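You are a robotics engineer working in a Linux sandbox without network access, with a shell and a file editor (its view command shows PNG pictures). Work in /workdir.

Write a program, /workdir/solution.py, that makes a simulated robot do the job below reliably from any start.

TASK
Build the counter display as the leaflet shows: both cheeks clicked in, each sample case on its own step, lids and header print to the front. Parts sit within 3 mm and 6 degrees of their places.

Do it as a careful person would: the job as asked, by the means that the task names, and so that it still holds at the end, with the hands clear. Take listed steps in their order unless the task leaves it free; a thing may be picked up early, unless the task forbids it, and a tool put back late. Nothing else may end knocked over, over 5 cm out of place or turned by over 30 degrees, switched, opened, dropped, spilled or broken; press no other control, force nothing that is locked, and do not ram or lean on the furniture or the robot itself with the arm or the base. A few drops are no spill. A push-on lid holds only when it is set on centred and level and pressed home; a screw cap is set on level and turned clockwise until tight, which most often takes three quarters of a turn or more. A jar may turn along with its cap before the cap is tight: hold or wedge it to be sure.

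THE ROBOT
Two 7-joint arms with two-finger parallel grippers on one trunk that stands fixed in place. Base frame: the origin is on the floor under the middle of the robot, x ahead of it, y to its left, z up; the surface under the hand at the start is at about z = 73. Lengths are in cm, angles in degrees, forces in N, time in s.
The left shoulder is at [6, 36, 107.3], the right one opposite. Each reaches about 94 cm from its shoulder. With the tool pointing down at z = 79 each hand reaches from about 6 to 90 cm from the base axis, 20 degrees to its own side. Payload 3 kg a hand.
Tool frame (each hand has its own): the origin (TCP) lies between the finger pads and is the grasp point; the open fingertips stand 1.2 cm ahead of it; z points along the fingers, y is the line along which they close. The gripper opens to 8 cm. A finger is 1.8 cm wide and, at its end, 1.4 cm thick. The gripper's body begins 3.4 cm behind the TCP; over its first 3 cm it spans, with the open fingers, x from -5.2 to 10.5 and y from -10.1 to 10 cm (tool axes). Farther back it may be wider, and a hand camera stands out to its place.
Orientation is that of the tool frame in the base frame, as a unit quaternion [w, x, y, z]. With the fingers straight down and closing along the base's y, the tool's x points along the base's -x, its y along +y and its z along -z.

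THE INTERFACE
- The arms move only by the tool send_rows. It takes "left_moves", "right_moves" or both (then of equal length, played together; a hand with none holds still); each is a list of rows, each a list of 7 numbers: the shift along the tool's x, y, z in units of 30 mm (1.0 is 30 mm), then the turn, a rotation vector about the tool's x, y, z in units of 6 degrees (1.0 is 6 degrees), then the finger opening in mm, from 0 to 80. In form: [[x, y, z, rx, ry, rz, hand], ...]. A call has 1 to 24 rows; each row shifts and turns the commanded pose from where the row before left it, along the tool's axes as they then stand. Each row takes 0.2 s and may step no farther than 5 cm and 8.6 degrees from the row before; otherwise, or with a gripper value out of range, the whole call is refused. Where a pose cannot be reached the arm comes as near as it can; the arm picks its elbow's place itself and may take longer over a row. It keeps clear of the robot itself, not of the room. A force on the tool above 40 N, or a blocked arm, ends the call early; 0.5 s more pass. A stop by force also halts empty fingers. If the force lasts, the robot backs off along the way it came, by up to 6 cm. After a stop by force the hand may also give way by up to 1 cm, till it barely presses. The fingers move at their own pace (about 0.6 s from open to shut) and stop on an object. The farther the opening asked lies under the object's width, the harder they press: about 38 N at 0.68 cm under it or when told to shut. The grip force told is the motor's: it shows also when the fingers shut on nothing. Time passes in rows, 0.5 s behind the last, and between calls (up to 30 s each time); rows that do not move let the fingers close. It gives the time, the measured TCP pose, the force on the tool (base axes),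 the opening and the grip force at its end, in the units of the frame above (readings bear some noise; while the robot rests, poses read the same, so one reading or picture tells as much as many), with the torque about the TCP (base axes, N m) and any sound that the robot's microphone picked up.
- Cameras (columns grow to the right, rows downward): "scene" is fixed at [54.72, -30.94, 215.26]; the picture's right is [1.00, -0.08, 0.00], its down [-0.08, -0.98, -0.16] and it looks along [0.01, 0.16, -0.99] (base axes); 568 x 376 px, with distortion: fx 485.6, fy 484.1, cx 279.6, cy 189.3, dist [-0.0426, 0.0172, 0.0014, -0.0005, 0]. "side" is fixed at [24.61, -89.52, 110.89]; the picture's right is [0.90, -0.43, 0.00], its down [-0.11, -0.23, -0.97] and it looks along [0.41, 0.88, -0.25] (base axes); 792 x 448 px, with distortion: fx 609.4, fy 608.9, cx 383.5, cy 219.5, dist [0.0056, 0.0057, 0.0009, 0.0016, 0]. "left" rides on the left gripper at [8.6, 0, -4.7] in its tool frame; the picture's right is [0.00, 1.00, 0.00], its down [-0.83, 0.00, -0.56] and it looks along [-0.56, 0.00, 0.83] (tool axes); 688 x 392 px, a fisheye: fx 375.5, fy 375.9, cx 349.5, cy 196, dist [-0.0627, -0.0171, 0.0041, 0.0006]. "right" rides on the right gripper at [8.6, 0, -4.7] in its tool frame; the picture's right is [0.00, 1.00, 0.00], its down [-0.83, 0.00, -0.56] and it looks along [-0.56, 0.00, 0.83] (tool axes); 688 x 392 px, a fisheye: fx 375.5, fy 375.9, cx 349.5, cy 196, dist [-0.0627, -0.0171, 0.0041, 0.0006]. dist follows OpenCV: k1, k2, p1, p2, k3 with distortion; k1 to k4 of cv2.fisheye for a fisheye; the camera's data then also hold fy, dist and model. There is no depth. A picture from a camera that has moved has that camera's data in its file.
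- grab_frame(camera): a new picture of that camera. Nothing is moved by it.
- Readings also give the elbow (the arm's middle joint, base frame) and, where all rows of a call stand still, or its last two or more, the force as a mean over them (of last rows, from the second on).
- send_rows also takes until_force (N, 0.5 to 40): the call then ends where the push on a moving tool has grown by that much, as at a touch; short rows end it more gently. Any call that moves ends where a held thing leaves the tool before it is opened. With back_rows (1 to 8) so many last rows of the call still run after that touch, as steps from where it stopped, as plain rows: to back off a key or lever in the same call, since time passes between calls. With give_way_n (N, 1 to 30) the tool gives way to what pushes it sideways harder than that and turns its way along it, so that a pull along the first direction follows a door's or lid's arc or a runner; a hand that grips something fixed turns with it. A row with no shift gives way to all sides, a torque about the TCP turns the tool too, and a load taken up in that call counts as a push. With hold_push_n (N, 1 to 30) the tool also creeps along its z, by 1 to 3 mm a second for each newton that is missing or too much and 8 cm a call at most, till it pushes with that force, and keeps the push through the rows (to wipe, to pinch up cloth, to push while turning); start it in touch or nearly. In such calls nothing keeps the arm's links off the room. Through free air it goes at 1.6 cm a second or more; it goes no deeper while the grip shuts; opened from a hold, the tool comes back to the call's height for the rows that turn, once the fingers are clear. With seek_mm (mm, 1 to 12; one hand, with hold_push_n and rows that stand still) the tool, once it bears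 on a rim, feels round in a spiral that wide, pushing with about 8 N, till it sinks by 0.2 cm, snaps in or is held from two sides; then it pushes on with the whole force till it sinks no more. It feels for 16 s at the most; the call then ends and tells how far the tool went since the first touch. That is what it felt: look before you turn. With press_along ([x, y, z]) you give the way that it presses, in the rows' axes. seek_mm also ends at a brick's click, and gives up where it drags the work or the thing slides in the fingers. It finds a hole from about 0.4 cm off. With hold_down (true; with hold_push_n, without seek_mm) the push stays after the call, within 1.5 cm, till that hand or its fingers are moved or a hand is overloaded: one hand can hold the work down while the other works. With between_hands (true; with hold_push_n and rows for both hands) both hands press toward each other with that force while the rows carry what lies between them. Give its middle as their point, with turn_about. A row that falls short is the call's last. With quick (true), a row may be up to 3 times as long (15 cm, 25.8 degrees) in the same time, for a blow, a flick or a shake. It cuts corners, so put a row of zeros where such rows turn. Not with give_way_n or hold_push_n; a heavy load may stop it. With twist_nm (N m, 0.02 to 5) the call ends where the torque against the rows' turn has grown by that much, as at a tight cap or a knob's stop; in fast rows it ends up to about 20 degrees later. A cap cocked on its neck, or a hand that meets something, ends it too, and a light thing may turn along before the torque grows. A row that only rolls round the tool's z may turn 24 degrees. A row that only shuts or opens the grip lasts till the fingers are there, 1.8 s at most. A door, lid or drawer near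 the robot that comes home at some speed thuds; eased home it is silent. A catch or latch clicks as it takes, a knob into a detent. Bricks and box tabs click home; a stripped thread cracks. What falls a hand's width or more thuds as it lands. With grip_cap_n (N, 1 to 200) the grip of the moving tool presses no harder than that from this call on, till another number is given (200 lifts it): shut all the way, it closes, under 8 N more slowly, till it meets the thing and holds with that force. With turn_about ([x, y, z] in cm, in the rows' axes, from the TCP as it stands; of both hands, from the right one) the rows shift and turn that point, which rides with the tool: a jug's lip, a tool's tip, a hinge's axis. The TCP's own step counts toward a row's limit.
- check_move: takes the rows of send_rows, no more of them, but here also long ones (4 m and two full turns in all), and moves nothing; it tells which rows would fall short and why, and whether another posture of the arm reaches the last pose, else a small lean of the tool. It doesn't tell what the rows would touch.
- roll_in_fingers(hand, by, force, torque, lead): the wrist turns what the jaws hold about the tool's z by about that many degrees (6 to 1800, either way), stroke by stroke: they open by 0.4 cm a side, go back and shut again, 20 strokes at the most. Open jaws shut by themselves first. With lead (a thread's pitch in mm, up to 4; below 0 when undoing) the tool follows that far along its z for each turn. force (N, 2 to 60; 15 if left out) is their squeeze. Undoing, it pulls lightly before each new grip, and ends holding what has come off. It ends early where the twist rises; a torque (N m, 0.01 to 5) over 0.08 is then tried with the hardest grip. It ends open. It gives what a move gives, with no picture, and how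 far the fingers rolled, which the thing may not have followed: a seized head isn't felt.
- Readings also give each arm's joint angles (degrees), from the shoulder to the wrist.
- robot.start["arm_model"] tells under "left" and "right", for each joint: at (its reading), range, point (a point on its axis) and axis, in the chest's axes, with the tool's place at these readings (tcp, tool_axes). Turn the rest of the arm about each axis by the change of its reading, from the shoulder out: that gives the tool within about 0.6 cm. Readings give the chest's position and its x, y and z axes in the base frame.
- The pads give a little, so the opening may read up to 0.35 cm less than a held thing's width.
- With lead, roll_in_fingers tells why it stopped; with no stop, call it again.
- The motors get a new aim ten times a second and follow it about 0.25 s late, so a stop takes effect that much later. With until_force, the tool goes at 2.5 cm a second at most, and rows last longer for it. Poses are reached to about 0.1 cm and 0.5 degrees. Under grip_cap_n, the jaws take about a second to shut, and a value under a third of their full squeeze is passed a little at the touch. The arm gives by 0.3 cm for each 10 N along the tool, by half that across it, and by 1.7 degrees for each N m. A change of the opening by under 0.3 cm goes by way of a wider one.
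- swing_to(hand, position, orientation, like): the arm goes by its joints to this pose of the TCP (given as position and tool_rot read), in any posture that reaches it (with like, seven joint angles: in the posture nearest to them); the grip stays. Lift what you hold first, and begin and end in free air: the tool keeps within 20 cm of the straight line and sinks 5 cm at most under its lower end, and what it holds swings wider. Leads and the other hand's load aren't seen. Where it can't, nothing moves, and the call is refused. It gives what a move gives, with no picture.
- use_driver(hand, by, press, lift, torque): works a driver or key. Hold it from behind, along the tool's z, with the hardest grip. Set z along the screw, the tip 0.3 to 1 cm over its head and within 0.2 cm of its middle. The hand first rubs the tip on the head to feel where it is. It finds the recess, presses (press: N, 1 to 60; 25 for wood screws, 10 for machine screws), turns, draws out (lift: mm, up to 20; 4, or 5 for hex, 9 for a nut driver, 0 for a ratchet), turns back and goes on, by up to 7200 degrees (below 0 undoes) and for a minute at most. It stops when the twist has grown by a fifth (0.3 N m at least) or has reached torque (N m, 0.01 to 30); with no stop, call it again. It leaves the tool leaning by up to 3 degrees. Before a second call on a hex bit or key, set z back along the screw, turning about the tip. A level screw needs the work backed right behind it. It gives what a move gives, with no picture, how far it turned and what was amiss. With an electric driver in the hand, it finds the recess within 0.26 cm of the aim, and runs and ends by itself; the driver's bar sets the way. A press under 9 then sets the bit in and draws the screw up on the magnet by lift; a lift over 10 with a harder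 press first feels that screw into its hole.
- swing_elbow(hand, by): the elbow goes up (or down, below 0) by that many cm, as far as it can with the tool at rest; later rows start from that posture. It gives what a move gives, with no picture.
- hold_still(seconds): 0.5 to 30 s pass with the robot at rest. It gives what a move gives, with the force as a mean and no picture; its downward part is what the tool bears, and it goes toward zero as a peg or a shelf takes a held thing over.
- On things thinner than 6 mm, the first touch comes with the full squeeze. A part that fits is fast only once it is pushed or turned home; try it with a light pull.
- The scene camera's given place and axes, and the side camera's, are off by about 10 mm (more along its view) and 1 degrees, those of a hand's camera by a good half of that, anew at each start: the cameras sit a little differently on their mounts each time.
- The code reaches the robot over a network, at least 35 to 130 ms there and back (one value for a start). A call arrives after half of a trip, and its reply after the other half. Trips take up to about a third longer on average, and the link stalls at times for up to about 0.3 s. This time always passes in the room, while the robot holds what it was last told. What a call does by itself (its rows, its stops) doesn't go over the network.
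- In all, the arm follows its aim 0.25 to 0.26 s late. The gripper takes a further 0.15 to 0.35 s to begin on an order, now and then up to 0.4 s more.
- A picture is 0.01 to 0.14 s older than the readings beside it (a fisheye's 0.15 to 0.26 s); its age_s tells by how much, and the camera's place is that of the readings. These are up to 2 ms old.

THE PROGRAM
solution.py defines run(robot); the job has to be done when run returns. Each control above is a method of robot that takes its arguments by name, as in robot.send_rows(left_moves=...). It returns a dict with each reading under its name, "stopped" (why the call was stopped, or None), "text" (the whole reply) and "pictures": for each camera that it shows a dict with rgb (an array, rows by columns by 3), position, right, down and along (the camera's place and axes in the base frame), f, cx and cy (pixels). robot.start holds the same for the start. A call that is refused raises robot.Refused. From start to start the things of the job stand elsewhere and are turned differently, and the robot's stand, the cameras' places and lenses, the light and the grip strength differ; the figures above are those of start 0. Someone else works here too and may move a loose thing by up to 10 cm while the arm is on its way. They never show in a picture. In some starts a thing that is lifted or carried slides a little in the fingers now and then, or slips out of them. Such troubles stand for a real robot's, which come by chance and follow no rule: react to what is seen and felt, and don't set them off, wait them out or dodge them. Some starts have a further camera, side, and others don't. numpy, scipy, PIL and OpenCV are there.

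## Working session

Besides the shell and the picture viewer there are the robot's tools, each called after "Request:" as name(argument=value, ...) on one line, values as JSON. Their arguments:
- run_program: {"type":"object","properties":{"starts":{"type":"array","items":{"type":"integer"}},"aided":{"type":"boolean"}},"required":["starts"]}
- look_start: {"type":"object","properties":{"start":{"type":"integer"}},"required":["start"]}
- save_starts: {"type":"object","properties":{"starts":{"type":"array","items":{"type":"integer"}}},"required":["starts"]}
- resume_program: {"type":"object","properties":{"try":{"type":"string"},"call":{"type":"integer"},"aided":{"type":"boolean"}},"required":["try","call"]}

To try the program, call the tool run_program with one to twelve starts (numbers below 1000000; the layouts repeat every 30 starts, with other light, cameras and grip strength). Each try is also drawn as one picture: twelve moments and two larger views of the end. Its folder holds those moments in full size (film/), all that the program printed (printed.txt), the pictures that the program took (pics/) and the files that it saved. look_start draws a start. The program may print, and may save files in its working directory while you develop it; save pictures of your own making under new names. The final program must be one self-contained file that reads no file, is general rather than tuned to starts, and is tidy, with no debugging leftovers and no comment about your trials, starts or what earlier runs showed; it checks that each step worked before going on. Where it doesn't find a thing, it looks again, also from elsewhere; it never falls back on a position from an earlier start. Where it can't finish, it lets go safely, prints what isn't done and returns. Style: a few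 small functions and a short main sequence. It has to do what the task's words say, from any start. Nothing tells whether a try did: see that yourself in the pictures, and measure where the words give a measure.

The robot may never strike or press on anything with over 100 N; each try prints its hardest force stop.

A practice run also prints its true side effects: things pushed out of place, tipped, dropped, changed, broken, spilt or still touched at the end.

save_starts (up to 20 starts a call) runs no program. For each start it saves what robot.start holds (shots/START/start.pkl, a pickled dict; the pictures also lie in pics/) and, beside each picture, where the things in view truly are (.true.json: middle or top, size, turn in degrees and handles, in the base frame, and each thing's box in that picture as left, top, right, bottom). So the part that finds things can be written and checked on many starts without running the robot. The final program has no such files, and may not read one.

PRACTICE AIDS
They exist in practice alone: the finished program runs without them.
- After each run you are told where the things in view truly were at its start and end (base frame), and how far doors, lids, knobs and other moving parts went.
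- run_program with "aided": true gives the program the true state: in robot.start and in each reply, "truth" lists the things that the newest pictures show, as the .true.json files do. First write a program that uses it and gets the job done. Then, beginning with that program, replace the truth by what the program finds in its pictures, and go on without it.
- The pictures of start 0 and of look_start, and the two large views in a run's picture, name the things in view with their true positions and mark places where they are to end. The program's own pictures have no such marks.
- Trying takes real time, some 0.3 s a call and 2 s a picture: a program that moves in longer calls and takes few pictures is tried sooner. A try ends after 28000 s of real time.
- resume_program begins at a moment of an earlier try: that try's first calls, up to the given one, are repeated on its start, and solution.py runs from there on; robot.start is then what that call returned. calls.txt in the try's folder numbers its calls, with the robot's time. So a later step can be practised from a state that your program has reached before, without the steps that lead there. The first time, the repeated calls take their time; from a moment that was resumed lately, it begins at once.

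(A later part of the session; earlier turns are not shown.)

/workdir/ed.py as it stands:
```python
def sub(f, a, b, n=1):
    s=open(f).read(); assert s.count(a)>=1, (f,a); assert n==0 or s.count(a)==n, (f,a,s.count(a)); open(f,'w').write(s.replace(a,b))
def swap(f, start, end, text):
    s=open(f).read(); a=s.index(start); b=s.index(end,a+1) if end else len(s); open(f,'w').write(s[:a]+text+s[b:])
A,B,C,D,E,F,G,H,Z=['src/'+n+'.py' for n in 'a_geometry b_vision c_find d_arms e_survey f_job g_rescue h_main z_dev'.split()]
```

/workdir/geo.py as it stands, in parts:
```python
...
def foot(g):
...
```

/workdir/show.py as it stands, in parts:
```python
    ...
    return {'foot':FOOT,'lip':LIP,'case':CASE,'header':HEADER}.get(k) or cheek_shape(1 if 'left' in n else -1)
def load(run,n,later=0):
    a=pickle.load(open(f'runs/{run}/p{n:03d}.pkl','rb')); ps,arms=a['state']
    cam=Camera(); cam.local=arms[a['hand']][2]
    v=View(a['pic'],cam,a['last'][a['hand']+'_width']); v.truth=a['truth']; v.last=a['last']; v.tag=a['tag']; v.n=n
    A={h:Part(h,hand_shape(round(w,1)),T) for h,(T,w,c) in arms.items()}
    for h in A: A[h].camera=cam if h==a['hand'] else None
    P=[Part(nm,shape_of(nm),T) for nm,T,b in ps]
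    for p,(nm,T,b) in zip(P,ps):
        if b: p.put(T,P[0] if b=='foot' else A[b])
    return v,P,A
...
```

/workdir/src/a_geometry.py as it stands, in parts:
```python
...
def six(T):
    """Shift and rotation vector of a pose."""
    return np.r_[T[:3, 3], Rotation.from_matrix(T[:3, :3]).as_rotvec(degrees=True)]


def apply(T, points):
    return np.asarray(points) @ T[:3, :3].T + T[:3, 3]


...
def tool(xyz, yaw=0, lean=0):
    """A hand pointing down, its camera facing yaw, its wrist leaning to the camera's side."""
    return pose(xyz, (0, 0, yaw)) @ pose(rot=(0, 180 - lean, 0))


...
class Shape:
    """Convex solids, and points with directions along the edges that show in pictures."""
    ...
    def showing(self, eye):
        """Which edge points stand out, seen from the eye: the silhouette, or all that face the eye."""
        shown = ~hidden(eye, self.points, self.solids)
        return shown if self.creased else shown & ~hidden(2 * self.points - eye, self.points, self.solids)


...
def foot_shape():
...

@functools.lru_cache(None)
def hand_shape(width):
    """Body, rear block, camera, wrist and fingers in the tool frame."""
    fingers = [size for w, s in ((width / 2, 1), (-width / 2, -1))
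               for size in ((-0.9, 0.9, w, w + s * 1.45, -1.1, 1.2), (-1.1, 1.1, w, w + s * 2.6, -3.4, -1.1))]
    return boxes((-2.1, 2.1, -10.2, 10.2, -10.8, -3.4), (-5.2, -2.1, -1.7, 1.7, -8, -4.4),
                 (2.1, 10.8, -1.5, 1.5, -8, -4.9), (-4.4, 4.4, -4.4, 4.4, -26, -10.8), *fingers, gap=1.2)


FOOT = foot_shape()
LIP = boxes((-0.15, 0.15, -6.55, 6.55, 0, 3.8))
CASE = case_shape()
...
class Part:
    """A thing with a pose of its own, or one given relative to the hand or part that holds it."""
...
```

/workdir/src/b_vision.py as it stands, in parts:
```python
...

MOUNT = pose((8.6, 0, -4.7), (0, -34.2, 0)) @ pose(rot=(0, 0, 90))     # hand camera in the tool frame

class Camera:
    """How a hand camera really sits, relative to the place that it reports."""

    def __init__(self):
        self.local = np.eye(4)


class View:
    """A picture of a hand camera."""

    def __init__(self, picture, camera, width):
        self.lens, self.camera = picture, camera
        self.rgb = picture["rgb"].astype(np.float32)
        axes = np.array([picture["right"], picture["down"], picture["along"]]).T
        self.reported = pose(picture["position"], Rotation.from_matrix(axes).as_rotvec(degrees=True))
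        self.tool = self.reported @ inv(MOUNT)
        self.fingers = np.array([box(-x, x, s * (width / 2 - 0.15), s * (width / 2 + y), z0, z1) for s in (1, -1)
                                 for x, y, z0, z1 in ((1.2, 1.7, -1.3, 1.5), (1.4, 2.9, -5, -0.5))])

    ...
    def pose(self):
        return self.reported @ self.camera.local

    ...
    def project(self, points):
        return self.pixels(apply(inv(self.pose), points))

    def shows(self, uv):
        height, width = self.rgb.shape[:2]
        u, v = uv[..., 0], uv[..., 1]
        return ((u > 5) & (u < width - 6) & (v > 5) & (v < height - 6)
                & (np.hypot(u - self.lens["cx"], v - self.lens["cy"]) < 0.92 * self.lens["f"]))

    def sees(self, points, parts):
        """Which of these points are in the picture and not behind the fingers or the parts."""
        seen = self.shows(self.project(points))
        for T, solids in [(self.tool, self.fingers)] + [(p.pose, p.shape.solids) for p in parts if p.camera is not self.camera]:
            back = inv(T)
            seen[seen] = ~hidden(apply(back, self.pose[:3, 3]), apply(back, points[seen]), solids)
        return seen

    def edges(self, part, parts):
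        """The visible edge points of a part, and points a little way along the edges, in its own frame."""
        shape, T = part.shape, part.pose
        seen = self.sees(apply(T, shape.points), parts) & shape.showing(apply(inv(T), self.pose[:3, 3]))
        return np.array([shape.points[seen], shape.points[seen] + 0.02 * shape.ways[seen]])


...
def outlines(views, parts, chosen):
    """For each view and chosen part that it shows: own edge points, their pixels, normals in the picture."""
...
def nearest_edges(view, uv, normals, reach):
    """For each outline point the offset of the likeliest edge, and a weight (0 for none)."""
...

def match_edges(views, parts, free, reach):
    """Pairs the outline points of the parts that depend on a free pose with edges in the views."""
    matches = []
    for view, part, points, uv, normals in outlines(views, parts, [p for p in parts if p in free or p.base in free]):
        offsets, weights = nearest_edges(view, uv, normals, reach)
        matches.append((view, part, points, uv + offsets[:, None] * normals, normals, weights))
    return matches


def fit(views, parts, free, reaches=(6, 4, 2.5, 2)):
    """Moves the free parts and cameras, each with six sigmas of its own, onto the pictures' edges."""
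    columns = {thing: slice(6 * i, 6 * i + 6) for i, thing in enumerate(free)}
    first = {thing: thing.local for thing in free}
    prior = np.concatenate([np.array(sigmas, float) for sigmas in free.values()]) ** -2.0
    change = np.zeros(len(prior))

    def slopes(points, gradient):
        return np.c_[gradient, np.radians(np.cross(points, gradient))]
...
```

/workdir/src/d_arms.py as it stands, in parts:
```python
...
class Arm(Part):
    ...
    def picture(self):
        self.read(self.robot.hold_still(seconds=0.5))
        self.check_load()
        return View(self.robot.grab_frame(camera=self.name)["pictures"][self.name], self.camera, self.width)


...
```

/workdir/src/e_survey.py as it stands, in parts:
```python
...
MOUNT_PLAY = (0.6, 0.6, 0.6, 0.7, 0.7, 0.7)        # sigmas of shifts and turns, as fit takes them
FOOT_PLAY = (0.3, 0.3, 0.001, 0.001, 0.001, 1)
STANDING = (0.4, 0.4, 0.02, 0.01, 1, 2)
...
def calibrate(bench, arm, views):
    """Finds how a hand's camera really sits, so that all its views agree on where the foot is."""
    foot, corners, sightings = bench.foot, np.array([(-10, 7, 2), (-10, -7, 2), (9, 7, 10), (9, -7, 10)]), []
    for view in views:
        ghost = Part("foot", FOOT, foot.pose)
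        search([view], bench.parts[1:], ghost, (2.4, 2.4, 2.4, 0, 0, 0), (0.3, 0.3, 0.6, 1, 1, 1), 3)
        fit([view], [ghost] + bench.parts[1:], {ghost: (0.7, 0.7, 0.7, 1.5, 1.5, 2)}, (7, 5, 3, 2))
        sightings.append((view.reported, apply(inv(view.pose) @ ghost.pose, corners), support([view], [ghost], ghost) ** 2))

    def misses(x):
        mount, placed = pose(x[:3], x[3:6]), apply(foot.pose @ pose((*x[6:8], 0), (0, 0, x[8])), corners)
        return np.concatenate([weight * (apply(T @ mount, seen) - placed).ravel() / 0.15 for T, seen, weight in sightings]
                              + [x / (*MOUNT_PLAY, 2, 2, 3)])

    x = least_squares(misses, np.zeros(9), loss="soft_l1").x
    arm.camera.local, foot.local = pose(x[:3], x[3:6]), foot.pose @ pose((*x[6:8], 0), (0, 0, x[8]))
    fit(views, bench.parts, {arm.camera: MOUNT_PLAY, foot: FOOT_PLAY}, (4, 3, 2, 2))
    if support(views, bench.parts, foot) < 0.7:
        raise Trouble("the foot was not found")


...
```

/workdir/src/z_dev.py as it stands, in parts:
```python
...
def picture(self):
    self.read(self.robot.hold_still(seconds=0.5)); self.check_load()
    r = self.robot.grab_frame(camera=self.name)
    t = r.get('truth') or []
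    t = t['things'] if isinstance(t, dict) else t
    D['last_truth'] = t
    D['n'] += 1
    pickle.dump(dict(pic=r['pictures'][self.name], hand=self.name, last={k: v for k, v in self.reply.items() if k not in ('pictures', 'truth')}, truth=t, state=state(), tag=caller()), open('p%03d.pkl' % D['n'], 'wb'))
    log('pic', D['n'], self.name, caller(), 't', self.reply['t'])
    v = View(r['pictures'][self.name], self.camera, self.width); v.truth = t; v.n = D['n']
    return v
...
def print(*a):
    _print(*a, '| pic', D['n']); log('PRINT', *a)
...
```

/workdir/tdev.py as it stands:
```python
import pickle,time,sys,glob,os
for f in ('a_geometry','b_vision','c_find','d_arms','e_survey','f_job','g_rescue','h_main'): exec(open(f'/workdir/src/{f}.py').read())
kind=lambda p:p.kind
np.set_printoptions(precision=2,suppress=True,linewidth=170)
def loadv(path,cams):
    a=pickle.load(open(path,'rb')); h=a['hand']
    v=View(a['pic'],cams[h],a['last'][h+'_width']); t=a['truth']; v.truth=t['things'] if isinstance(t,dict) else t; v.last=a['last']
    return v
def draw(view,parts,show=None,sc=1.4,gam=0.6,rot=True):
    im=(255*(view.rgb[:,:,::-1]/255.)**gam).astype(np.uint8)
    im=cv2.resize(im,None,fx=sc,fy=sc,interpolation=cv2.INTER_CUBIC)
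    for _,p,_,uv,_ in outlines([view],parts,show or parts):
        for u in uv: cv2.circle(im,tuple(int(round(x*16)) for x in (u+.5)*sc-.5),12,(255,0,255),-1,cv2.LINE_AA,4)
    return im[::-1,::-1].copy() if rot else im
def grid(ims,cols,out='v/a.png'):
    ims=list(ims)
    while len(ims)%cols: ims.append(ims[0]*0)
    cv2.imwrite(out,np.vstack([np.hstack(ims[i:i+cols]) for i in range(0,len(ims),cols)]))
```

View /workdir/v/a.png

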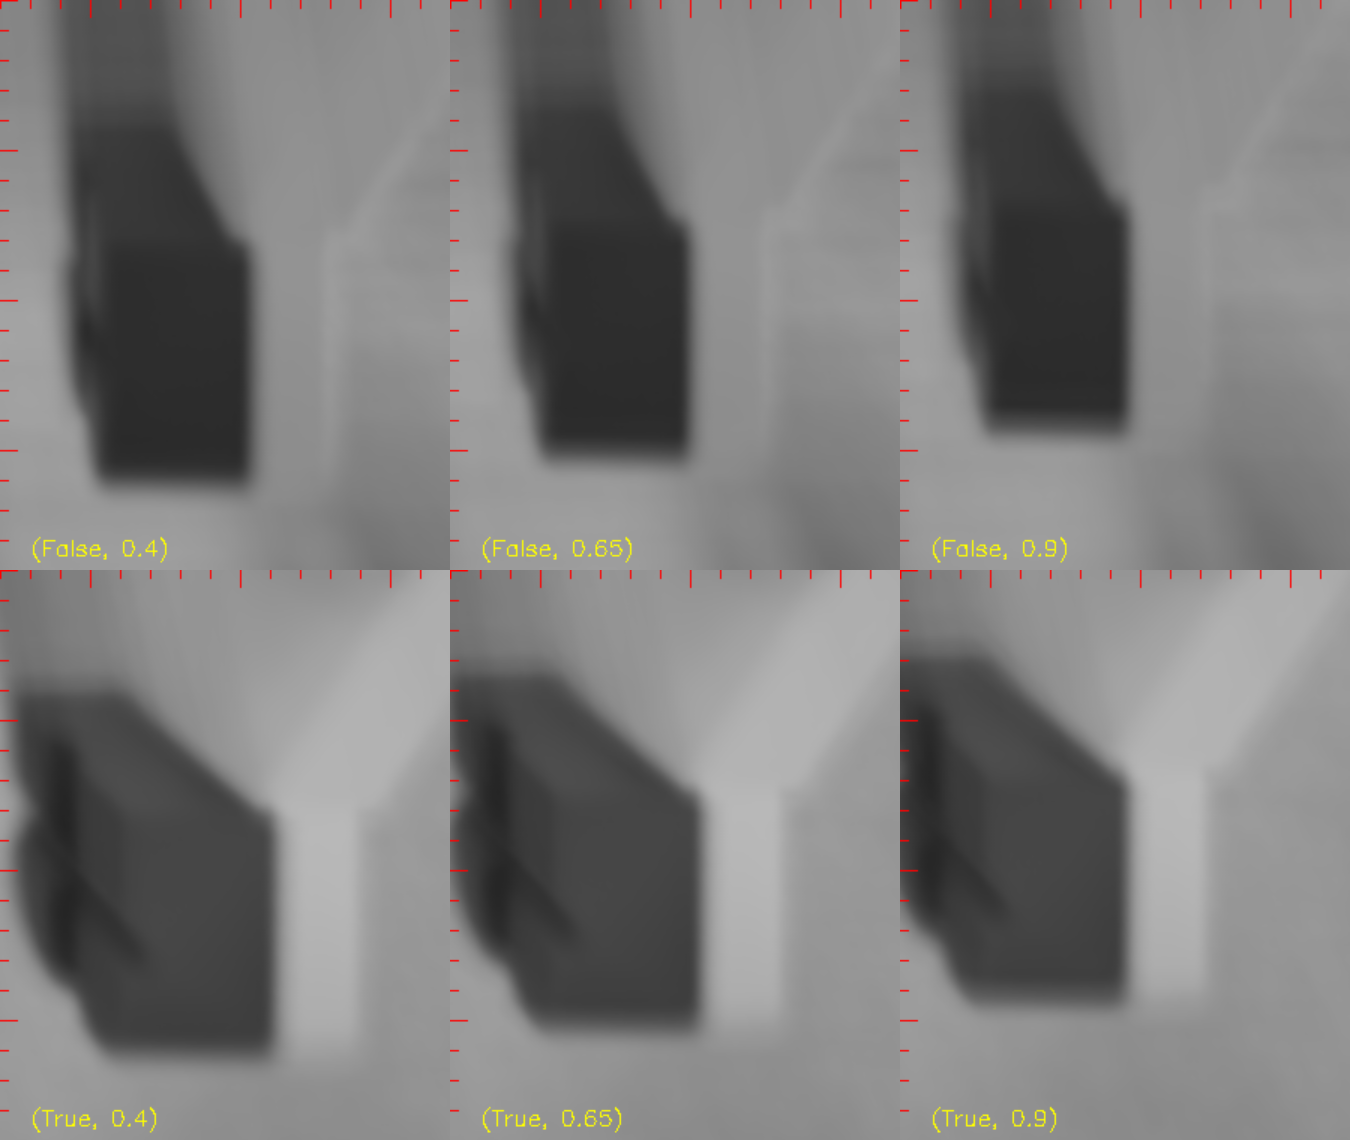

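```bash
cd /workdir; python - <<'E'
from ed import *
sub(A,'''FOOT = foot_shape()
''','''@functools.lru_cache(None)
def pad_shape(width):
    """The border between a finger and its black pad, and the pad's end, on the camera's side."""
    corners = [[(0.9, s * (width / 2 + y), z) for y, z in ((0.92, -0.62), (0.92, 0.88), (-0.05, 0.88))] for s in (1, -1)]
    return Shape([], [edge for line in corners for edge in zip(line, line[1:])], 0.1)


FOOT = foot_shape()
''')
sub(B,'''        self.fingers = np.array(''','''        self.pads = Part("pads", pad_shape(round(width, 2)), self.tool)
        self.fingers = np.array(''')
sub(B,'''        seen = self.sees(apply(T, shape.points), parts) & shape.showing(apply(inv(T), self.pose[:3, 3]))
''','''        seen = (self.shows(self.project(apply(T, shape.points))) if part is self.pads else
                self.sees(apply(T, shape.points), parts) & shape.showing(apply(inv(T), self.pose[:3, 3])))
''')
swap(B,'''def match_edges''','''def fit(''','''def match_edges(views, parts, free, reach):
    """Pairs outline points with edges in the views: those of free parts, and the finger pads for a free camera."""
    matches, chosen = [], [part for part in parts if part in free or part.base in free]
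    for view in views:
        for _, part, points, uv, normals in outlines([view], parts, chosen + [view.pads] * (view.camera in free)):
            offsets, weights = nearest_edges(view, uv, normals, reach)
            matches.append((view, part, points, uv + offsets[:, None] * normals, normals, weights))
    return matches


''')
E
grep -n "def fit" -B3 -A3 src/b_vision.py
cat > t45.py <<'E'
from show import *
C=pickle.load(open('cal43.pkl','rb')); E=[]; out={}
for run,c in C.items():
    vs=[load(run,n)[0] for n in c['ns']]; v,P,A=load(run,c['ns'][-1]+1); P=P[:3]; foot=P[0]
    cams={h:Camera() for h in('left','right')}
    for h in cams: cams[h].local=c['cams'][h]
    for p,T in zip(P,c['parts']): p.local=T
    for i,v in enumerate(vs): v.camera=cams['left' if i==0 or 2<=i<=6 else 'right']
    def res(h):
        r=[]
        for v in vs:
            if v.camera is cams[h]:
                for _,_,pts,uv,nr in outlines([v],P,[v.pads]):
                    o,w=nearest_edges(v,uv,nr,8); k=np.where(pts[:,2]>.87,2,0)+(pts[:,1]>0)
                    r.append([np.median(o[(k==j)&(w>.5)]) if ((k==j)&(w>.5)).any() else np.nan for j in range(4)])
        return np.nanmedian(r,0)
    r0=[res(h) for h in cams]
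    fit(vs,P,{foot:FOOT_PLAY,P[1]:STANDING,P[2]:STANDING,**{cams[h]:MOUNT_PLAY for h in cams}},(6,4,2.5,2))
    e=foot.pose[:2,3]-c['c'][:2]; E.append(np.r_[c['parts'][0][:2,3]-c['c'][:2],e,*r0])
    print(run,E[-1][:2],e,*r0,'->',*[res(h) for h in cams],*[six(inv(c['cams'][h])@cams[h].local)[:3] for h in cams])
    out[run]=dict(c,cams={h:cams[h].local for h in cams},parts=[p.pose for p in P])
print(np.nanmean(E,0),np.nanstd(E,0)); pickle.dump(out,open('cal45.pkl','wb'))
E
python t45.py 2>&1 | grep -v Warn
```

```text
118-    return matches
119-
120-
121:def fit(views, parts, free, reaches=(6, 4, 2.5, 2)):
122-    """Moves the free parts and cameras, each with six sigmas of its own, onto the pictures' edges."""
123-    columns = {thing: slice(6 * i, 6 * i + 6) for i, thing in enumerate(free)}
124-    first = {thing: thing.local for thing in free}
013_start11 [0.04 0.02] [0.05 0.02] [ 2.16 -0.16  2.85 -3.17] [ 1.32  3.66 -2.36  2.86] -> [ 0.1   0.02  1.01 -1.28] [ 0.28  0.35 -0.4   0.19] [-0.03 -0.09  0.01] [-0.08  0.1  -0.01]
013_start12 [0.02 0.07] [0.03 0.07] [ 0.1   2.58 -0.33  0.28] [-0.16  1.78 -1.35  2.03] -> [ 0.01  2.5  -0.03 -0.05] [-0.2   0.16  0.17  0.22] [-0.    0.01 -0.01] [-0.03  0.07 -0.  ]
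013_start18 [-0.05 -0.02] [-0.06 -0.02] [ 0.08 -0.34  2.59 -3.29] [ 0.74  0.63  0.7  -1.45] -> [-0.04 -0.03  1.66 -2.44] [-0.01  0.1  -0.05 -0.66] [ 0.01 -0.03  0.02] [-0.03 -0.02  0.02]
013_start19 [-0.01 -0.06] [-0.01 -0.06] [ 0.14 -1.89  3.87 -3.77] [ 0.69 -0.74  1.21 -1.46] -> [ 0.01 -0.46  2.2  -2.21] [ 0.21 -0.06  0.15 -0.24] [ 0.03 -0.06  0.  ] [-0.   -0.05  0.  ]
013_start20 [0.04 0.03] [0.04 0.03] [ 2.07  1.14  2.53 -2.3 ] [-0.02  2.2  -2.33  2.59] -> [ 0.02  0.55  0.4  -0.8 ] [-0.07  0.12 -0.43  0.16] [-0.05 -0.08  0.02] [-0.03  0.07 -0.01]
013_start21 [-0.04  0.04] [-0.04  0.05] [-1.03 -0.45 -0.97 -0.11] [-1.03 -1.48 -2.02  1.18] -> [-0.09 -0.04 -0.35 -0.48] [-0.   -0.18 -0.91  0.48] [ 0.02  0.02 -0.  ] [ 0.04  0.01 -0.04]
013_start24 [-0.1  -0.01] [-0.11 -0.01] [ 0.4  -3.6   5.35 -3.78] [-0.86 -0.78  0.7  -1.3 ] -> [ 0.01 -3.86  2.25 -0.99] [-0.27  0.04  0.11 -0.48] [-0.02  0.01 -0.01] [ 0.03 -0.02  0.02]
013_start25 [0.01 0.07] [0.02 0.06] [-1.06  0.72 -0.98  0.12] [ 0.24  2.78 -3.05  3.33] -> [-0.14  0.34 -0.18 -0.57] [ 0.17  0.12 -0.9   0.62] [0.01 0.03 0.01] [-0.05  0.1  -0.01]
013_start26 [0.   0.07] [0.02 0.07] [ 1.48  3.81 -2.25  1.71] [ 0.79  2.17 -2.14  2.29] -> [ 0.17  2.82 -0.73  0.14] [ 0.05  0.09 -0.48  0.36] [-0.05  0.03 -0.06] [-0.05  0.06 -0.02]
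013_start27 [ 0.02 -0.  ] [0.03 0.  ] [ 0.66 -0.49  1.69 -2.09] [ 0.48  5.12 -2.94  3.91] -> [-0.04  0.24 -0.06 -0.73] [-0.07  0.35 -0.38  0.11] [ 0.   -0.07  0.01] [-0.09  0.12  0.  ]
013_start29 [-0.1   0.08] [-0.1   0.08] [-3.43  0.66 -0.57 -0.61] [ 0.2  -0.17  0.34 -0.71] -> [-2.88  0.15 -0.1  -0.87] [ 0.04  0.   -0.05 -0.18] [-0.    0.02  0.02] [-0.   -0.02  0.01]
013_start6 [-0.03  0.05] [-0.03  0.05] [-0.84 -0.24  0.61 -1.41] [ 0.92 -1.53 -0.25 -0.44] -> [-0.11  0.12  0.37 -1.  ] [ 0.6  -0.26 -0.6   0.15] [ 0.02 -0.    0.02] [ 0.02 -0.03 -0.03]
020_start14 [-0.02  0.  ] [-0.02  0.  ] [ 0.22 -1.15  4.05 -4.03] [ 0.88  0.52 -1.3   0.93] -> [ 0.06 -0.26  3.69 -3.4 ] [ 0.28 -0.03 -0.71  0.13] [ 0.02 -0.04 -0.01] [-0.02  0.02 -0.02]
020_start23 [-0.05  0.03] [-0.05  0.04] [-1.8   2.69 -2.05  0.99] [-2.01 -0.21 -2.01  1.38] -> [-0.07  2.61 -0.46 -0.18] [-0.3   0.01 -0.46  0.04] [0.03 0.06 0.  ] [ 0.04  0.06 -0.  ]
020_start29 [-0.11  0.08] [-0.09  0.07] [-4.11  0.15 -1.1  -0.2 ] [ 1.4   0.71 -0.73  0.43] -> [-3.    0.12 -0.13 -1.01] [ 0.28 -0.01 -0.35 -0.05] [0.02 0.03 0.  ] [-0.03  0.01 -0.02]
020_start7 [-0.06  0.09] [-0.05  0.1 ] [-1.53  1.85 -1.15  0.17] [-0.29  3.82 -4.6   4.65] -> [-0.13  1.48 -0.15 -0.78] [-0.33  0.28 -2.12  1.  ] [0.02 0.04 0.02] [-0.06  0.12 -0.  ]
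022_start32 [-0.05 -0.01] [-0.06 -0.01] [ 0.68  1.27  0.93 -1.46] [ 0.99 -0.17  1.37 -1.99] -> [-0.11  0.29  0.14 -0.81] [ 0.06 -0.02 -0.02 -0.41] [-0.04 -0.02  0.03] [-0.02 -0.06  0.02]
022_start33 [-0.04  0.08] [-0.03  0.08] [-1.81  1.86 -1.73  0.78] [-0.33  1.54 -1.58  1.31] -> [-0.16  1.2  -0.23 -0.51] [-0.12  0.24 -0.53  0.96] [0.01 0.07 0.02] [-0.02  0.05  0.01]
022_start37 [0.01 0.07] [0.01 0.07] [ 1.4   2.02  3.24 -2.98] [ 1.6   4.54 -3.53  4.52] -> [-0.02  2.34  0.99 -1.11] [ 0.29  2.55 -3.13  3.44] [-0.01 -0.08  0.02] [-0.06  0.03 -0.01]
022_start42 [-0.06  0.05] [-0.06  0.04] [ 0.28  1.14 -0.71  0.6 ] [ 1.24  0.42  1.53 -1.94] -> [ 0.01  0.25  0.01 -0.08] [ 0.15  0.08  0.14 -0.36] [-0.03  0.03 -0.01] [-0.04 -0.06  0.02]
022_start44 [-0.01  0.06] [-0.01  0.05] [-0.36  0.94 -0.27 -0.43] [-0.01  0.16 -1.81  1.63] -> [-0.13  0.48 -0.01 -0.65] [ 0.21 -0.06 -0.79  0.51] [-0.01  0.02  0.01] [ 0.    0.04 -0.02]
022_start45 [0.03 0.07] [0.04 0.07] [ 1.71  2.25  1.67 -2.3 ] [ 0.99  1.59 -1.65  2.04] -> [ 0.07  0.26  3.19 -1.33] [ 0.1   0.04 -0.48  0.82] [-0.09  0.04 -0.05] [-0.05  0.04 -0.02]
022_start48 [-0.05  0.01] [-0.05  0.01] [ 0.19 -0.95  2.05 -2.89] [ 1.48  0.21  0.59 -1.04] -> [-0.04  0.04  0.12 -1.23] [ 0.25 -0.02 -0.33 -0.11] [ 0.02 -0.07  0.02] [-0.04 -0.04  0.  ]
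022_start49 [0.02 0.04] [0.03 0.04] [ 3.01  1.62  3.3  -2.53] [ 3.52  3.85 -0.73  1.63] -> [ 0.14  0.4   1.99 -1.67] [ 0.74  0.32 -0.42  0.9 ] [-0.09 -0.05 -0.  ] [-0.15  0.02  0.  ]
022_start50 [-0.11  0.04] [-0.11  0.04] [-5.1  -1.03 -0.8  -0.7 ] [-1.4  -0.61 -0.63  0.31] -> [-3.27 -0.07 -0.45 -0.63] [-0.32 -0.01 -0.07 -0.  ] [0.05 0.02 0.01] [0.03 0.02 0.  ]
022_start53 [-0.05  0.12] [-0.03  0.12] [-1.8   1.98 -2.22  1.56] [-0.73  1.42 -3.18  3.05] -> [-0.08  1.5  -0.24 -0.11] [-0.22  0.09 -1.06  0.59] [0.02 0.09 0.  ] [-0.01  0.09 -0.02]
022_start56 [-0.05 -0.04] [-0.05 -0.04] [-0.29 -1.08  2.21 -2.74] [-0.75  0.29 -1.79  0.95] -> [-0.17  0.11  0.07 -0.72] [-0.04  0.03 -0.84 -0.12] [ 0.04 -0.08  0.04] [ 0.01  0.03 -0.01]
022_start57 [ 0.01 -0.03] [ 0.01 -0.03] [ 0.77 -0.4   4.37 -4.23] [ 1.1   3.11 -2.52  3.09] -> [ 0.05 -0.08  3.59 -3.66] [ 0.1   0.14 -0.92  0.54] [-0.01 -0.03 -0.  ] [-0.07  0.07 -0.02]
[-0.03  0.03 -0.02  0.03 -0.28  0.53  0.93 -1.39  0.39  1.24 -1.29  1.21] [0.04 0.04 0.05 0.04 1.84 1.59 2.21 1.78 1.1  1.8  1.57 1.91]
```

```bash
cd /workdir; cat > t46.py <<'E'
# are the given lenses exact?
from show import *
C=pickle.load(open('cal45.pkl','rb'))
for run,c in list(C.items())[12:]:
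    vs=[load(run,n)[0] for n in c['ns']]; v,P,A=load(run,c['ns'][-1]+1); P=P[:3]; foot=P[0]
    H=('left','right'); cams={h:Camera() for h in H}
    for h in cams: cams[h].local=c['cams'][h]
    for p,T in zip(P,c['parts']): p.local=T
    for i,v in enumerate(vs): v.h=0 if i==0 or 2<=i<=6 else 1; v.camera=cams[H[v.h]]; v.lens0=dict(v.lens); v.lens=dict(v.lens)
    def setx(x):
        for k,h in enumerate(H): cams[h].local=c['cams'][h]@pose(x[10*k:10*k+3],x[10*k+3:10*k+6])
        for k,p in enumerate(P): p.local=c['parts'][k]@pose((*x[20+3*k:22+3*k],0),(0,0,x[22+3*k]))
        for v in vs:
            s,cx,cy,k1=x[10*v.h+6:10*v.h+10]; L=v.lens0
            v.lens.update(f=L['f']*(1+s/100),fy=L['fy']*(1+s/100),cx=L['cx']+cx,cy=L['cy']+cy,dist=[L['dist'][0]+k1/100,*L['dist'][1:]])
    x=np.zeros(29)
    for reach in(5,3,2):
        setx(x); M=match_edges(vs,P,[*P,*cams.values()],reach)
        def f(x):
            setx(x); return np.concatenate([((v.project(apply(p.pose,pts))-t)*n).sum(1)*w**.5 for v,p,pts,t,n,w in M])
        r0=f(np.zeros(29)); o=least_squares(f,x,loss='cauchy',f_scale=reach/4,max_nfev=8); x=o.x
    setx(x); print(run,c['parts'][0][:2,3]-c['c'][:2],foot.pose[:2,3]-c['c'][:2],'L',x[6:10],'R',x[16:20],'med %.2f %.2f'%(np.median(abs(r0)),np.median(abs(o.fun))),'f %.1f %.1f'%(vs[0].lens0['f'],vs[1].lens0['f']),vs[0].lens0['cx'],vs[1].lens0['cx'])
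E
python t46.py
```

```text
020_start14 [-0.02  0.  ] [-0.02  0.01] L [-0.37 -0.31  3.87  0.12] R [ 0.14  2.45 -1.09 -0.2 ] med 0.36 0.35 f 375.5 375.5 349.5 349.5
020_start23 [-0.05  0.04] [-0.05  0.04] L [-0.48  0.59  0.71  0.12] R [-0.33  3.55  5.15  0.36] med 0.41 0.39 f 375.5 375.5 349.5 349.5
020_start29 [-0.09  0.07] [-0.09  0.08] L [-0.39  0.17  1.64 -0.09] R [ 0.13 -0.06 -0.51  0.2 ] med 0.41 0.40 f 375.5 375.5 349.5 349.5
020_start7 [-0.05  0.1 ] [-0.05  0.1 ] L [-0.37  2.07  0.1   0.17] R [-0.38  5.5   3.04  0.31] med 0.38 0.36 f 375.5 375.5 349.5 349.5
022_start32 [-0.06 -0.01] [-0.05 -0.  ] L [-0.31  0.47  2.25 -0.32] R [0.01 1.33 2.6  0.02] med 0.35 0.34 f 375.5 375.5 349.5 349.5
022_start33 [-0.03  0.08] [-0.03  0.09] L [-0.35  2.31  2.66  0.17] R [-0.22  3.74  1.29  0.66] med 0.35 0.33 f 375.5 375.5 349.5 349.5
022_start37 [0.01 0.07] [-0.    0.07] L [-0.47  0.22  2.6  -0.01] R [-0.04  6.29 -3.64 -0.17] med 0.38 0.37 f 375.5 375.5 349.5 349.5
022_start42 [-0.06  0.04] [-0.06  0.04] L [-0.12  0.85  0.7  -0.11] R [-0.12  1.92  4.68  0.27] med 0.35 0.34 f 375.5 375.5 349.5 349.5
022_start44 [-0.01  0.05] [-0.01  0.06] L [-0.2  -2.99  1.2  -0.29] R [0.17 0.73 0.92 0.1 ] med 0.38 0.36 f 375.5 375.5 349.5 349.5
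022_start45 [0.04 0.07] [0.03 0.08] L [-0.45  1.54  4.15  0.08] R [ 0.08  2.02 -0.94  0.02] med 0.39 0.36 f 375.5 375.5 349.5 349.5
022_start48 [-0.05  0.01] [-0.05  0.01] L [-0.2  -0.39  0.9  -0.09] R [ 0.08  1.8   1.88 -0.09] med 0.35 0.33 f 375.5 375.5 349.5 349.5
022_start49 [0.03 0.04] [0.02 0.05] L [-0.31  3.22  1.74  0.21] R [ 0.3   5.43 -2.41 -0.52] med 0.39 0.39 f 375.5 375.5 349.5 349.5
022_start50 [-0.11  0.04] [-0.11  0.04] L [-0.41 -3.88  3.43 -0.05] R [-0.18  0.99  4.1   0.75] med 0.41 0.40 f 375.5 375.5 349.5 349.5
022_start53 [-0.03  0.12] [-0.04  0.12] L [-0.32  0.12 -0.37 -0.09] R [-0.19  3.19  4.24  0.71] med 0.43 0.40 f 375.5 375.5 349.5 349.5
022_start56 [-0.05 -0.04] [-0.05 -0.03] L [-0.18 -2.03  3.18 -0.05] R [ 0.01 -0.57  1.56  0.09] med 0.33 0.32 f 375.5 375.5 349.5 349.5
022_start57 [ 0.01 -0.03] [ 0.01 -0.03] L [ 0.06  0.15  1.73 -0.08] R [ 0.14  1.77 -1.76 -0.23] med 0.34 0.34 f 375.5 375.5 349.5 349.5
```

```bash
cd /workdir; cat > t47.py <<'E'
from show import *
C=pickle.load(open('cal45.pkl','rb'))
for run,c in list(C.items())[12:]:
    D={'left':[],'right':[]}; ch=[]
    for n in c['ns']:
        a=pickle.load(open(f'runs/{run}/p{n:03d}.pkl','rb')); h=a['hand']; v=View(a['pic'],Camera(),8); T=a['state'][1][h][0]
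        D[h].append(np.r_[v.tool[:3,3]-T[:3,3],six(inv(T)@v.tool)[3:]]); ch.append(np.r_[a['last']['chest position'],100*np.array(a['last']['chest axes'])[0,1:]])
    print(run,c['parts'][0][:2,3]-c['c'][:2],np.mean(D['left'],0),np.std(D['left'],0)[:3],np.mean(D['right'],0)[:3],np.mean(ch,0),np.std(ch,0)[:2])
E
python t47.py
```

```text
020_start14 [-0.02  0.  ] [ 0.   -0.   -0.1  -0.    0.02 -0.04] [0.02 0.02 0.01] [ 0.   -0.08 -0.  ] [  0.01   0.01 107.29   0.     0.  ] [0. 0.]
020_start23 [-0.05  0.04] [ 0.02 -0.02 -0.12  0.05  0.    0.07] [0.02 0.02 0.01] [-0.02  0.1  -0.01] [ -0.02   0.   107.29   0.     0.  ] [0. 0.]
020_start29 [-0.09  0.07] [ 0.02  0.01 -0.13 -0.02  0.04 -0.03] [0.01 0.02 0.02] [-0.1   0.05  0.  ] [ -0.01   0.   107.31   0.     0.  ] [0. 0.]
020_start7 [-0.05  0.1 ] [ 0.01 -0.02 -0.08  0.03  0.06  0.01] [0.01 0.02 0.01] [0.   0.09 0.01] [ -0.02   0.   107.29   0.     0.  ] [0. 0.]
022_start32 [-0.06 -0.01] [ 0.   -0.   -0.11 -0.01 -0.07  0.1 ] [0.03 0.02 0.01] [-0.08 -0.01 -0.  ] [ -0.01   0.02 107.31   0.     0.  ] [0. 0.]
022_start33 [-0.03  0.08] [ 0.03 -0.01 -0.08 -0.04  0.01 -0.09] [0.02 0.03 0.01] [-0.    0.11  0.01] [ -0.02   0.   107.31   0.     0.  ] [0. 0.]
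022_start37 [0.01 0.07] [ 0.   -0.01 -0.08 -0.03  0.07  0.02] [0.02 0.02 0.01] [ 0.1   0.01 -0.01] [  0.01   0.   107.31   0.     0.  ] [0. 0.]
022_start42 [-0.06  0.04] [ 0.01 -0.   -0.07 -0.03  0.02 -0.01] [0.02 0.01 0.01] [-0.05 -0.03  0.01] [  0.01   0.02 107.31   0.     0.  ] [0. 0.]
022_start44 [-0.01  0.05] [ 0.03 -0.01 -0.09 -0.03 -0.05  0.02] [0.02 0.02 0.02] [-0.01  0.08  0.01] [  0.     0.   107.29   0.     0.  ] [0. 0.]
022_start45 [0.04 0.07] [ 0.03 -0.02 -0.11 -0.02  0.02  0.01] [0.01 0.03 0.02] [0.08 0.07 0.01] [  0.01   0.   107.3    0.     0.  ] [0. 0.]
022_start48 [-0.05  0.01] [ 0.01  0.01 -0.09 -0.    0.01 -0.03] [0.02 0.02 0.01] [-0.05 -0.04  0.01] [ -0.01   0.01 107.32   0.     0.  ] [0. 0.]
022_start49 [0.03 0.04] [-0.   -0.01 -0.09 -0.08  0.03  0.03] [0.03 0.01 0.02] [ 0.1  -0.04  0.02] [  0.02   0.01 107.29   0.     0.  ] [0. 0.]
022_start50 [-0.11  0.04] [ 0.02  0.01 -0.12  0.03  0.04 -0.03] [0.01 0.02 0.02] [-0.1   0.05 -0.  ] [  0.     0.01 107.31   0.     0.  ] [0. 0.]
022_start53 [-0.03  0.12] [ 0.02 -0.   -0.11 -0.04  0.03 -0.01] [0.01 0.02 0.02] [-0.02  0.11  0.  ] [ -0.01   0.   107.31   0.     0.  ] [0. 0.]
022_start56 [-0.05 -0.04] [-0.   -0.01 -0.07  0.05 -0.02  0.02] [0.02 0.02 0.02] [-0.03 -0.05 -0.  ] [ -0.01   0.   107.32   0.     0.  ] [0. 0.]
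022_start57 [ 0.01 -0.03] [-0.01 -0.01 -0.11 -0.01 -0.    0.04] [0.02 0.03 0.01] [ 0.07 -0.09  0.  ] [  0.     0.02 107.31   0.     0.  ] [0. 0.]
```

```bash
cd /workdir; python - <<'E'
from ed import *
swap(B,'''    def __init__(self, picture, camera, width):''','''        self.pads =''','''    def __init__(self, picture, camera, hand, width):
        self.lens, self.camera, self.tool = picture, camera, hand
        self.rgb = picture["rgb"].astype(np.float32)
''')
sub(B,'return self.reported @ self.camera.local','return self.tool @ self.camera.local')
sub(B,'''    """How a hand camera really sits, relative to the place that it reports."""

    def __init__(self):
        self.local = np.eye(4)''','''    """How a hand camera really sits in the tool frame."""

    def __init__(self):
        self.local = MOUNT''')
sub(B,'# hand camera in the tool frame','# how a hand camera is meant to sit')
sub('src/d_arms.py','self.camera, self.width)','self.camera, self.pose, self.width)')
sub(E,'(view.reported, apply','(view.tool @ MOUNT, apply')
sub(E,'arm.camera.local, foot.local = pose(x[:3], x[3:6]),','arm.camera.local, foot.local = MOUNT @ pose(x[:3], x[3:6]),')
sub(Z,"self.camera, self.width); v.truth","self.camera, self.pose, self.width); v.truth")
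sub('show.py',"cam.local=arms[a['hand']][2]","cam.local=mnt(arms[a['hand']][2])")
sub('show.py',"v=View(a['pic'],cam,a['last']","v=View(a['pic'],cam,arms[a['hand']][0],a['last']")
sub('show.py',"def load(","mnt=lambda T:MOUNT@T if norm(T[:3,3])<4 else T\ndef load(")
E
grep -n "reported" src/*.py
sed -i "s/cams\[h\].local=c\['cams'\]\[h\]/cams[h].local=mnt(c['cams'][h])/; s/six(inv(c\['cams'\]\[h\])/six(inv(mnt(c['cams'][h]))/" t45.py; python t45.py 2>&1 | grep -v Warn | cut -c1-210
```

```text
013_start11 [0.04 0.02] [-0.01  0.03] [ 2.16 -0.16  2.85 -3.17] [ 1.32  3.66 -2.36  2.86] -> [ 0.17 -0.47 -0.18 -0.03] [0.05 0.2  0.3  0.03] [-0.06 -0.1   0.06] [-0.11  0.09 -0.02]
013_start12 [0.02 0.07] [-0.01  0.01] [ 0.1   2.58 -0.33  0.28] [-0.16  1.78 -1.35  2.03] -> [-0.    0.55  0.19  0.12] [-0.08  0.13  0.19  0.23] [-0.03  0.05  0.04] [-0.02  0.05  0.01]
013_start18 [-0.05 -0.02] [-0.01  0.01] [ 0.08 -0.34  2.59 -3.29] [ 0.74  0.63  0.7  -1.45] -> [ 0.11  0.2  -0.28  0.09] [-0.22  0.26 -0.29 -0.15] [-0.03 -0.08  0.09] [-0.03 -0.05  0.02]
013_start19 [-0.01 -0.06] [-0.01  0.03] [ 0.14 -1.89  3.87 -3.77] [ 0.69 -0.74  1.21 -1.46] -> [ 0.12 -0.05 -0.22  0.05] [-0.26 -0.03  0.18  0.  ] [ 0.03 -0.13  0.08] [ 0.   -0.06 -0.  ]
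013_start20 [0.04 0.03] [-0.02  0.01] [ 2.07  1.14  2.53 -2.3 ] [-0.02  2.2  -2.33  2.59] -> [ 0.02  0.03 -0.12 -0.22] [-0.23  0.13 -0.18 -0.22] [-0.04 -0.08  0.06] [-0.03  0.06 -0.02]
013_start21 [-0.04  0.04] [-0.    0.02] [-1.03 -0.45 -0.97 -0.11] [-1.03 -1.48 -2.02  1.18] -> [ 0.09 -0.9  -0.96  0.26] [-0.02  0.06 -0.39  0.19] [-0.02  0.02  0.04] [ 0.03  0.01 -0.05]
013_start24 [-0.1  -0.01] [-0.02  0.  ] [ 0.4  -3.6   5.35 -3.78] [-0.86 -0.78  0.7  -1.3 ] -> [ 0.06  0.28 -0.17 -0.08] [-0.2   0.09 -0.17  0.08] [ 0.04 -0.21  0.12] [ 0.01 -0.04  0.03]
013_start25 [0.01 0.07] [-0.02  0.02] [-1.06  0.72 -0.98  0.12] [ 0.24  2.78 -3.05  3.33] -> [ 0.09  0.29 -0.34 -0.14] [ 0.83  0.27 -0.2  -0.04] [0.02 0.02 0.03] [-0.04  0.09 -0.  ]
013_start26 [0.   0.07] [-0.02 -0.  ] [ 1.48  3.81 -2.25  1.71] [ 0.79  2.17 -2.14  2.29] -> [ 0.11  0.09 -0.5   0.3 ] [-0.05  0.14 -0.19 -0.02] [-0.11  0.09 -0.  ] [-0.06  0.06 -0.03]
013_start27 [ 0.02 -0.  ] [-0.03  0.03] [ 0.66 -0.49  1.69 -2.09] [ 0.48  5.12 -2.94  3.91] -> [ 0.01 -0.03 -0.65 -0.31] [ 0.06  0.27 -0.26 -0.01] [ 0.02 -0.06  0.03] [-0.09  0.11  0.01]
013_start29 [-0.1   0.08] [-0.    0.02] [-3.43  0.66 -0.57 -0.61] [ 0.2  -0.17  0.34 -0.71] -> [-0.03  0.13 -0.11 -0.16] [ 0.18 -0.02 -0.03  0.09] [0.04 0.06 0.1 ] [-0.01 -0.02  0.02]
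013_start6 [-0.03  0.05] [-0.02  0.03] [-0.84 -0.24  0.61 -1.41] [ 0.92 -1.53 -0.25 -0.44] -> [ 0.01  0.02 -0.   -0.37] [ 0.31 -0.03 -0.14 -0.12] [ 0.   -0.02  0.04] [ 0.   -0.05 -0.04]
020_start14 [-0.02  0.  ] [-0.01  0.03] [ 0.22 -1.15  4.05 -4.03] [ 0.88  0.52 -1.3   0.93] -> [-0.02  0.09  0.03 -0.32] [ 0.41  0.04 -1.4   0.51] [ 0.02 -0.13  0.1 ] [ 0.  0. -0.]
020_start23 [-0.05  0.03] [-0.02 -0.  ] [-1.8   2.69 -2.05  0.99] [-2.01 -0.21 -2.01  1.38] -> [-0.09  0.    0.02  0.11] [ 0.1   0.08  0.13 -0.25] [-0.02  0.12  0.06] [ 0.03  0.07 -0.  ]
020_start29 [-0.11  0.08] [-0.01  0.02] [-4.11  0.15 -1.1  -0.2 ] [ 1.4   0.71 -0.73  0.43] -> [ 0.01  0.38 -0.27 -0.18] [ 0.44  0.05 -0.33  0.18] [0.07 0.07 0.08] [-0.05  0.01 -0.02]
020_start7 [-0.06  0.09] [-0.02  0.04] [-1.53  1.85 -1.15  0.17] [-0.29  3.82 -4.6   4.65] -> [ 0.04  0.26 -0.18 -0.12] [-0.19  0.04 -0.54  0.3 ] [-0.    0.08  0.05] [-0.09  0.15 -0.02]
022_start32 [-0.05 -0.01] [-0.01 -0.  ] [ 0.68  1.27  0.93 -1.46] [ 0.99 -0.17  1.37 -1.99] -> [ 0.01 -0.16 -0.45  0.09] [-0.09  0.07 -0.21 -0.65] [-0.05 -0.02  0.07] [-0.   -0.06  0.01]
022_start33 [-0.04  0.08] [-0.01  0.01] [-1.81  1.86 -1.73  0.78] [-0.33  1.54 -1.58  1.31] -> [ 0.    0.3  -0.07 -0.22] [-0.09  0.13  0.16  0.59] [-0.02  0.09  0.05] [-0.07  0.05  0.01]
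022_start37 [0.01 0.07] [-0.01  0.04] [ 1.4   2.02  3.24 -2.98] [ 1.6   4.54 -3.53  4.52] -> [-0.03 -0.12 -0.14 -0.1 ] [ 0.24  0.02 -0.35  0.79] [-0.07 -0.06  0.11] [-0.12  0.11 -0.03]
022_start42 [-0.06  0.05] [-0.    0.03] [ 0.28  1.14 -0.71  0.6 ] [ 1.24  0.42  1.53 -1.94] -> [ 0.23 -0.37 -0.09  0.3 ] [-0.12  0.16  0.41 -0.15] [-0.06  0.04  0.02] [-0.05 -0.07  0.02]
022_start44 [-0.01  0.06] [-0.    0.02] [-0.36  0.94 -0.27 -0.43] [-0.01  0.16 -1.81  1.63] -> [ 0.15  0.28  0.1  -0.21] [ 0.19 -0.1   0.04  0.19] [-0.01  0.02  0.03] [-0.03  0.04 -0.04]
022_start45 [0.03 0.07] [-0.01  0.03] [ 1.71  2.25  1.67 -2.3 ] [ 0.99  1.59 -1.65  2.04] -> [ 0.11  0.21 -0.09 -0.8 ] [ 0.73 -0.1  -0.07  0.55] [-0.06 -0.02  0.05] [-0.05  0.05 -0.01]
022_start48 [-0.05  0.01] [-0.02  0.02] [ 0.19 -0.95  2.05 -2.89] [ 1.48  0.21  0.59 -1.04] -> [ 0.08 -0.04 -0.38 -0.24] [-0.06  0.07  0.1  -0.02] [-0.01 -0.07  0.05] [-0.06 -0.04 -0.01]
022_start49 [0.02 0.04] [-0.01  0.02] [ 3.01  1.62  3.3  -2.53] [ 3.52  3.85 -0.73  1.63] -> [ 0.14  0.11 -0.18  0.02] [ 0.2   0.11 -0.22  0.46] [-0.09 -0.09  0.06] [-0.13  0.01 -0.01]
022_start50 [-0.11  0.04] [-0.01  0.01] [-5.1  -1.03 -0.8  -0.7 ] [-1.4  -0.61 -0.63  0.31] -> [-0.04  0.09 -0.19 -0.03] [-0.06  0.09 -0.19  0.4 ] [0.1  0.06 0.09] [0.03 0.02 0.01]
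022_start53 [-0.05  0.12] [-0.03  0.03] [-1.8   1.98 -2.22  1.56] [-0.73  1.42 -3.18  3.05] -> [-0.04  0.43  0.    0.05] [-0.08  0.1  -0.92  0.23] [0.   0.13 0.03] [-0.03  0.1  -0.03]
022_start56 [-0.05 -0.04] [-0.03  0.01] [-0.29 -1.08  2.21 -2.74] [-0.75  0.29 -1.79  0.95] -> [-0.16 -0.02 -0.06 -0.08] [ 0.23  0.06 -0.33  0.06] [ 0.02 -0.08  0.06] [ 0.01  0.04 -0.01]
022_start57 [ 0.01 -0.03] [-0.    0.03] [ 0.77 -0.4   4.37 -4.23] [ 1.1   3.11 -2.52  3.09] -> [-0.05 -0.18 -0.42  0.13] [ 0.29  0.02 -0.67  0.91] [-0.03 -0.1   0.1 ] [-0.07  0.06 -0.01]
[-0.03  0.03 -0.01  0.02 -0.28  0.53  0.93 -1.39  0.39  1.24 -1.29  1.21] [0.04 0.04 0.01 0.01 1.84 1.59 2.21 1.78 1.1  1.8  1.57 1.91]
```

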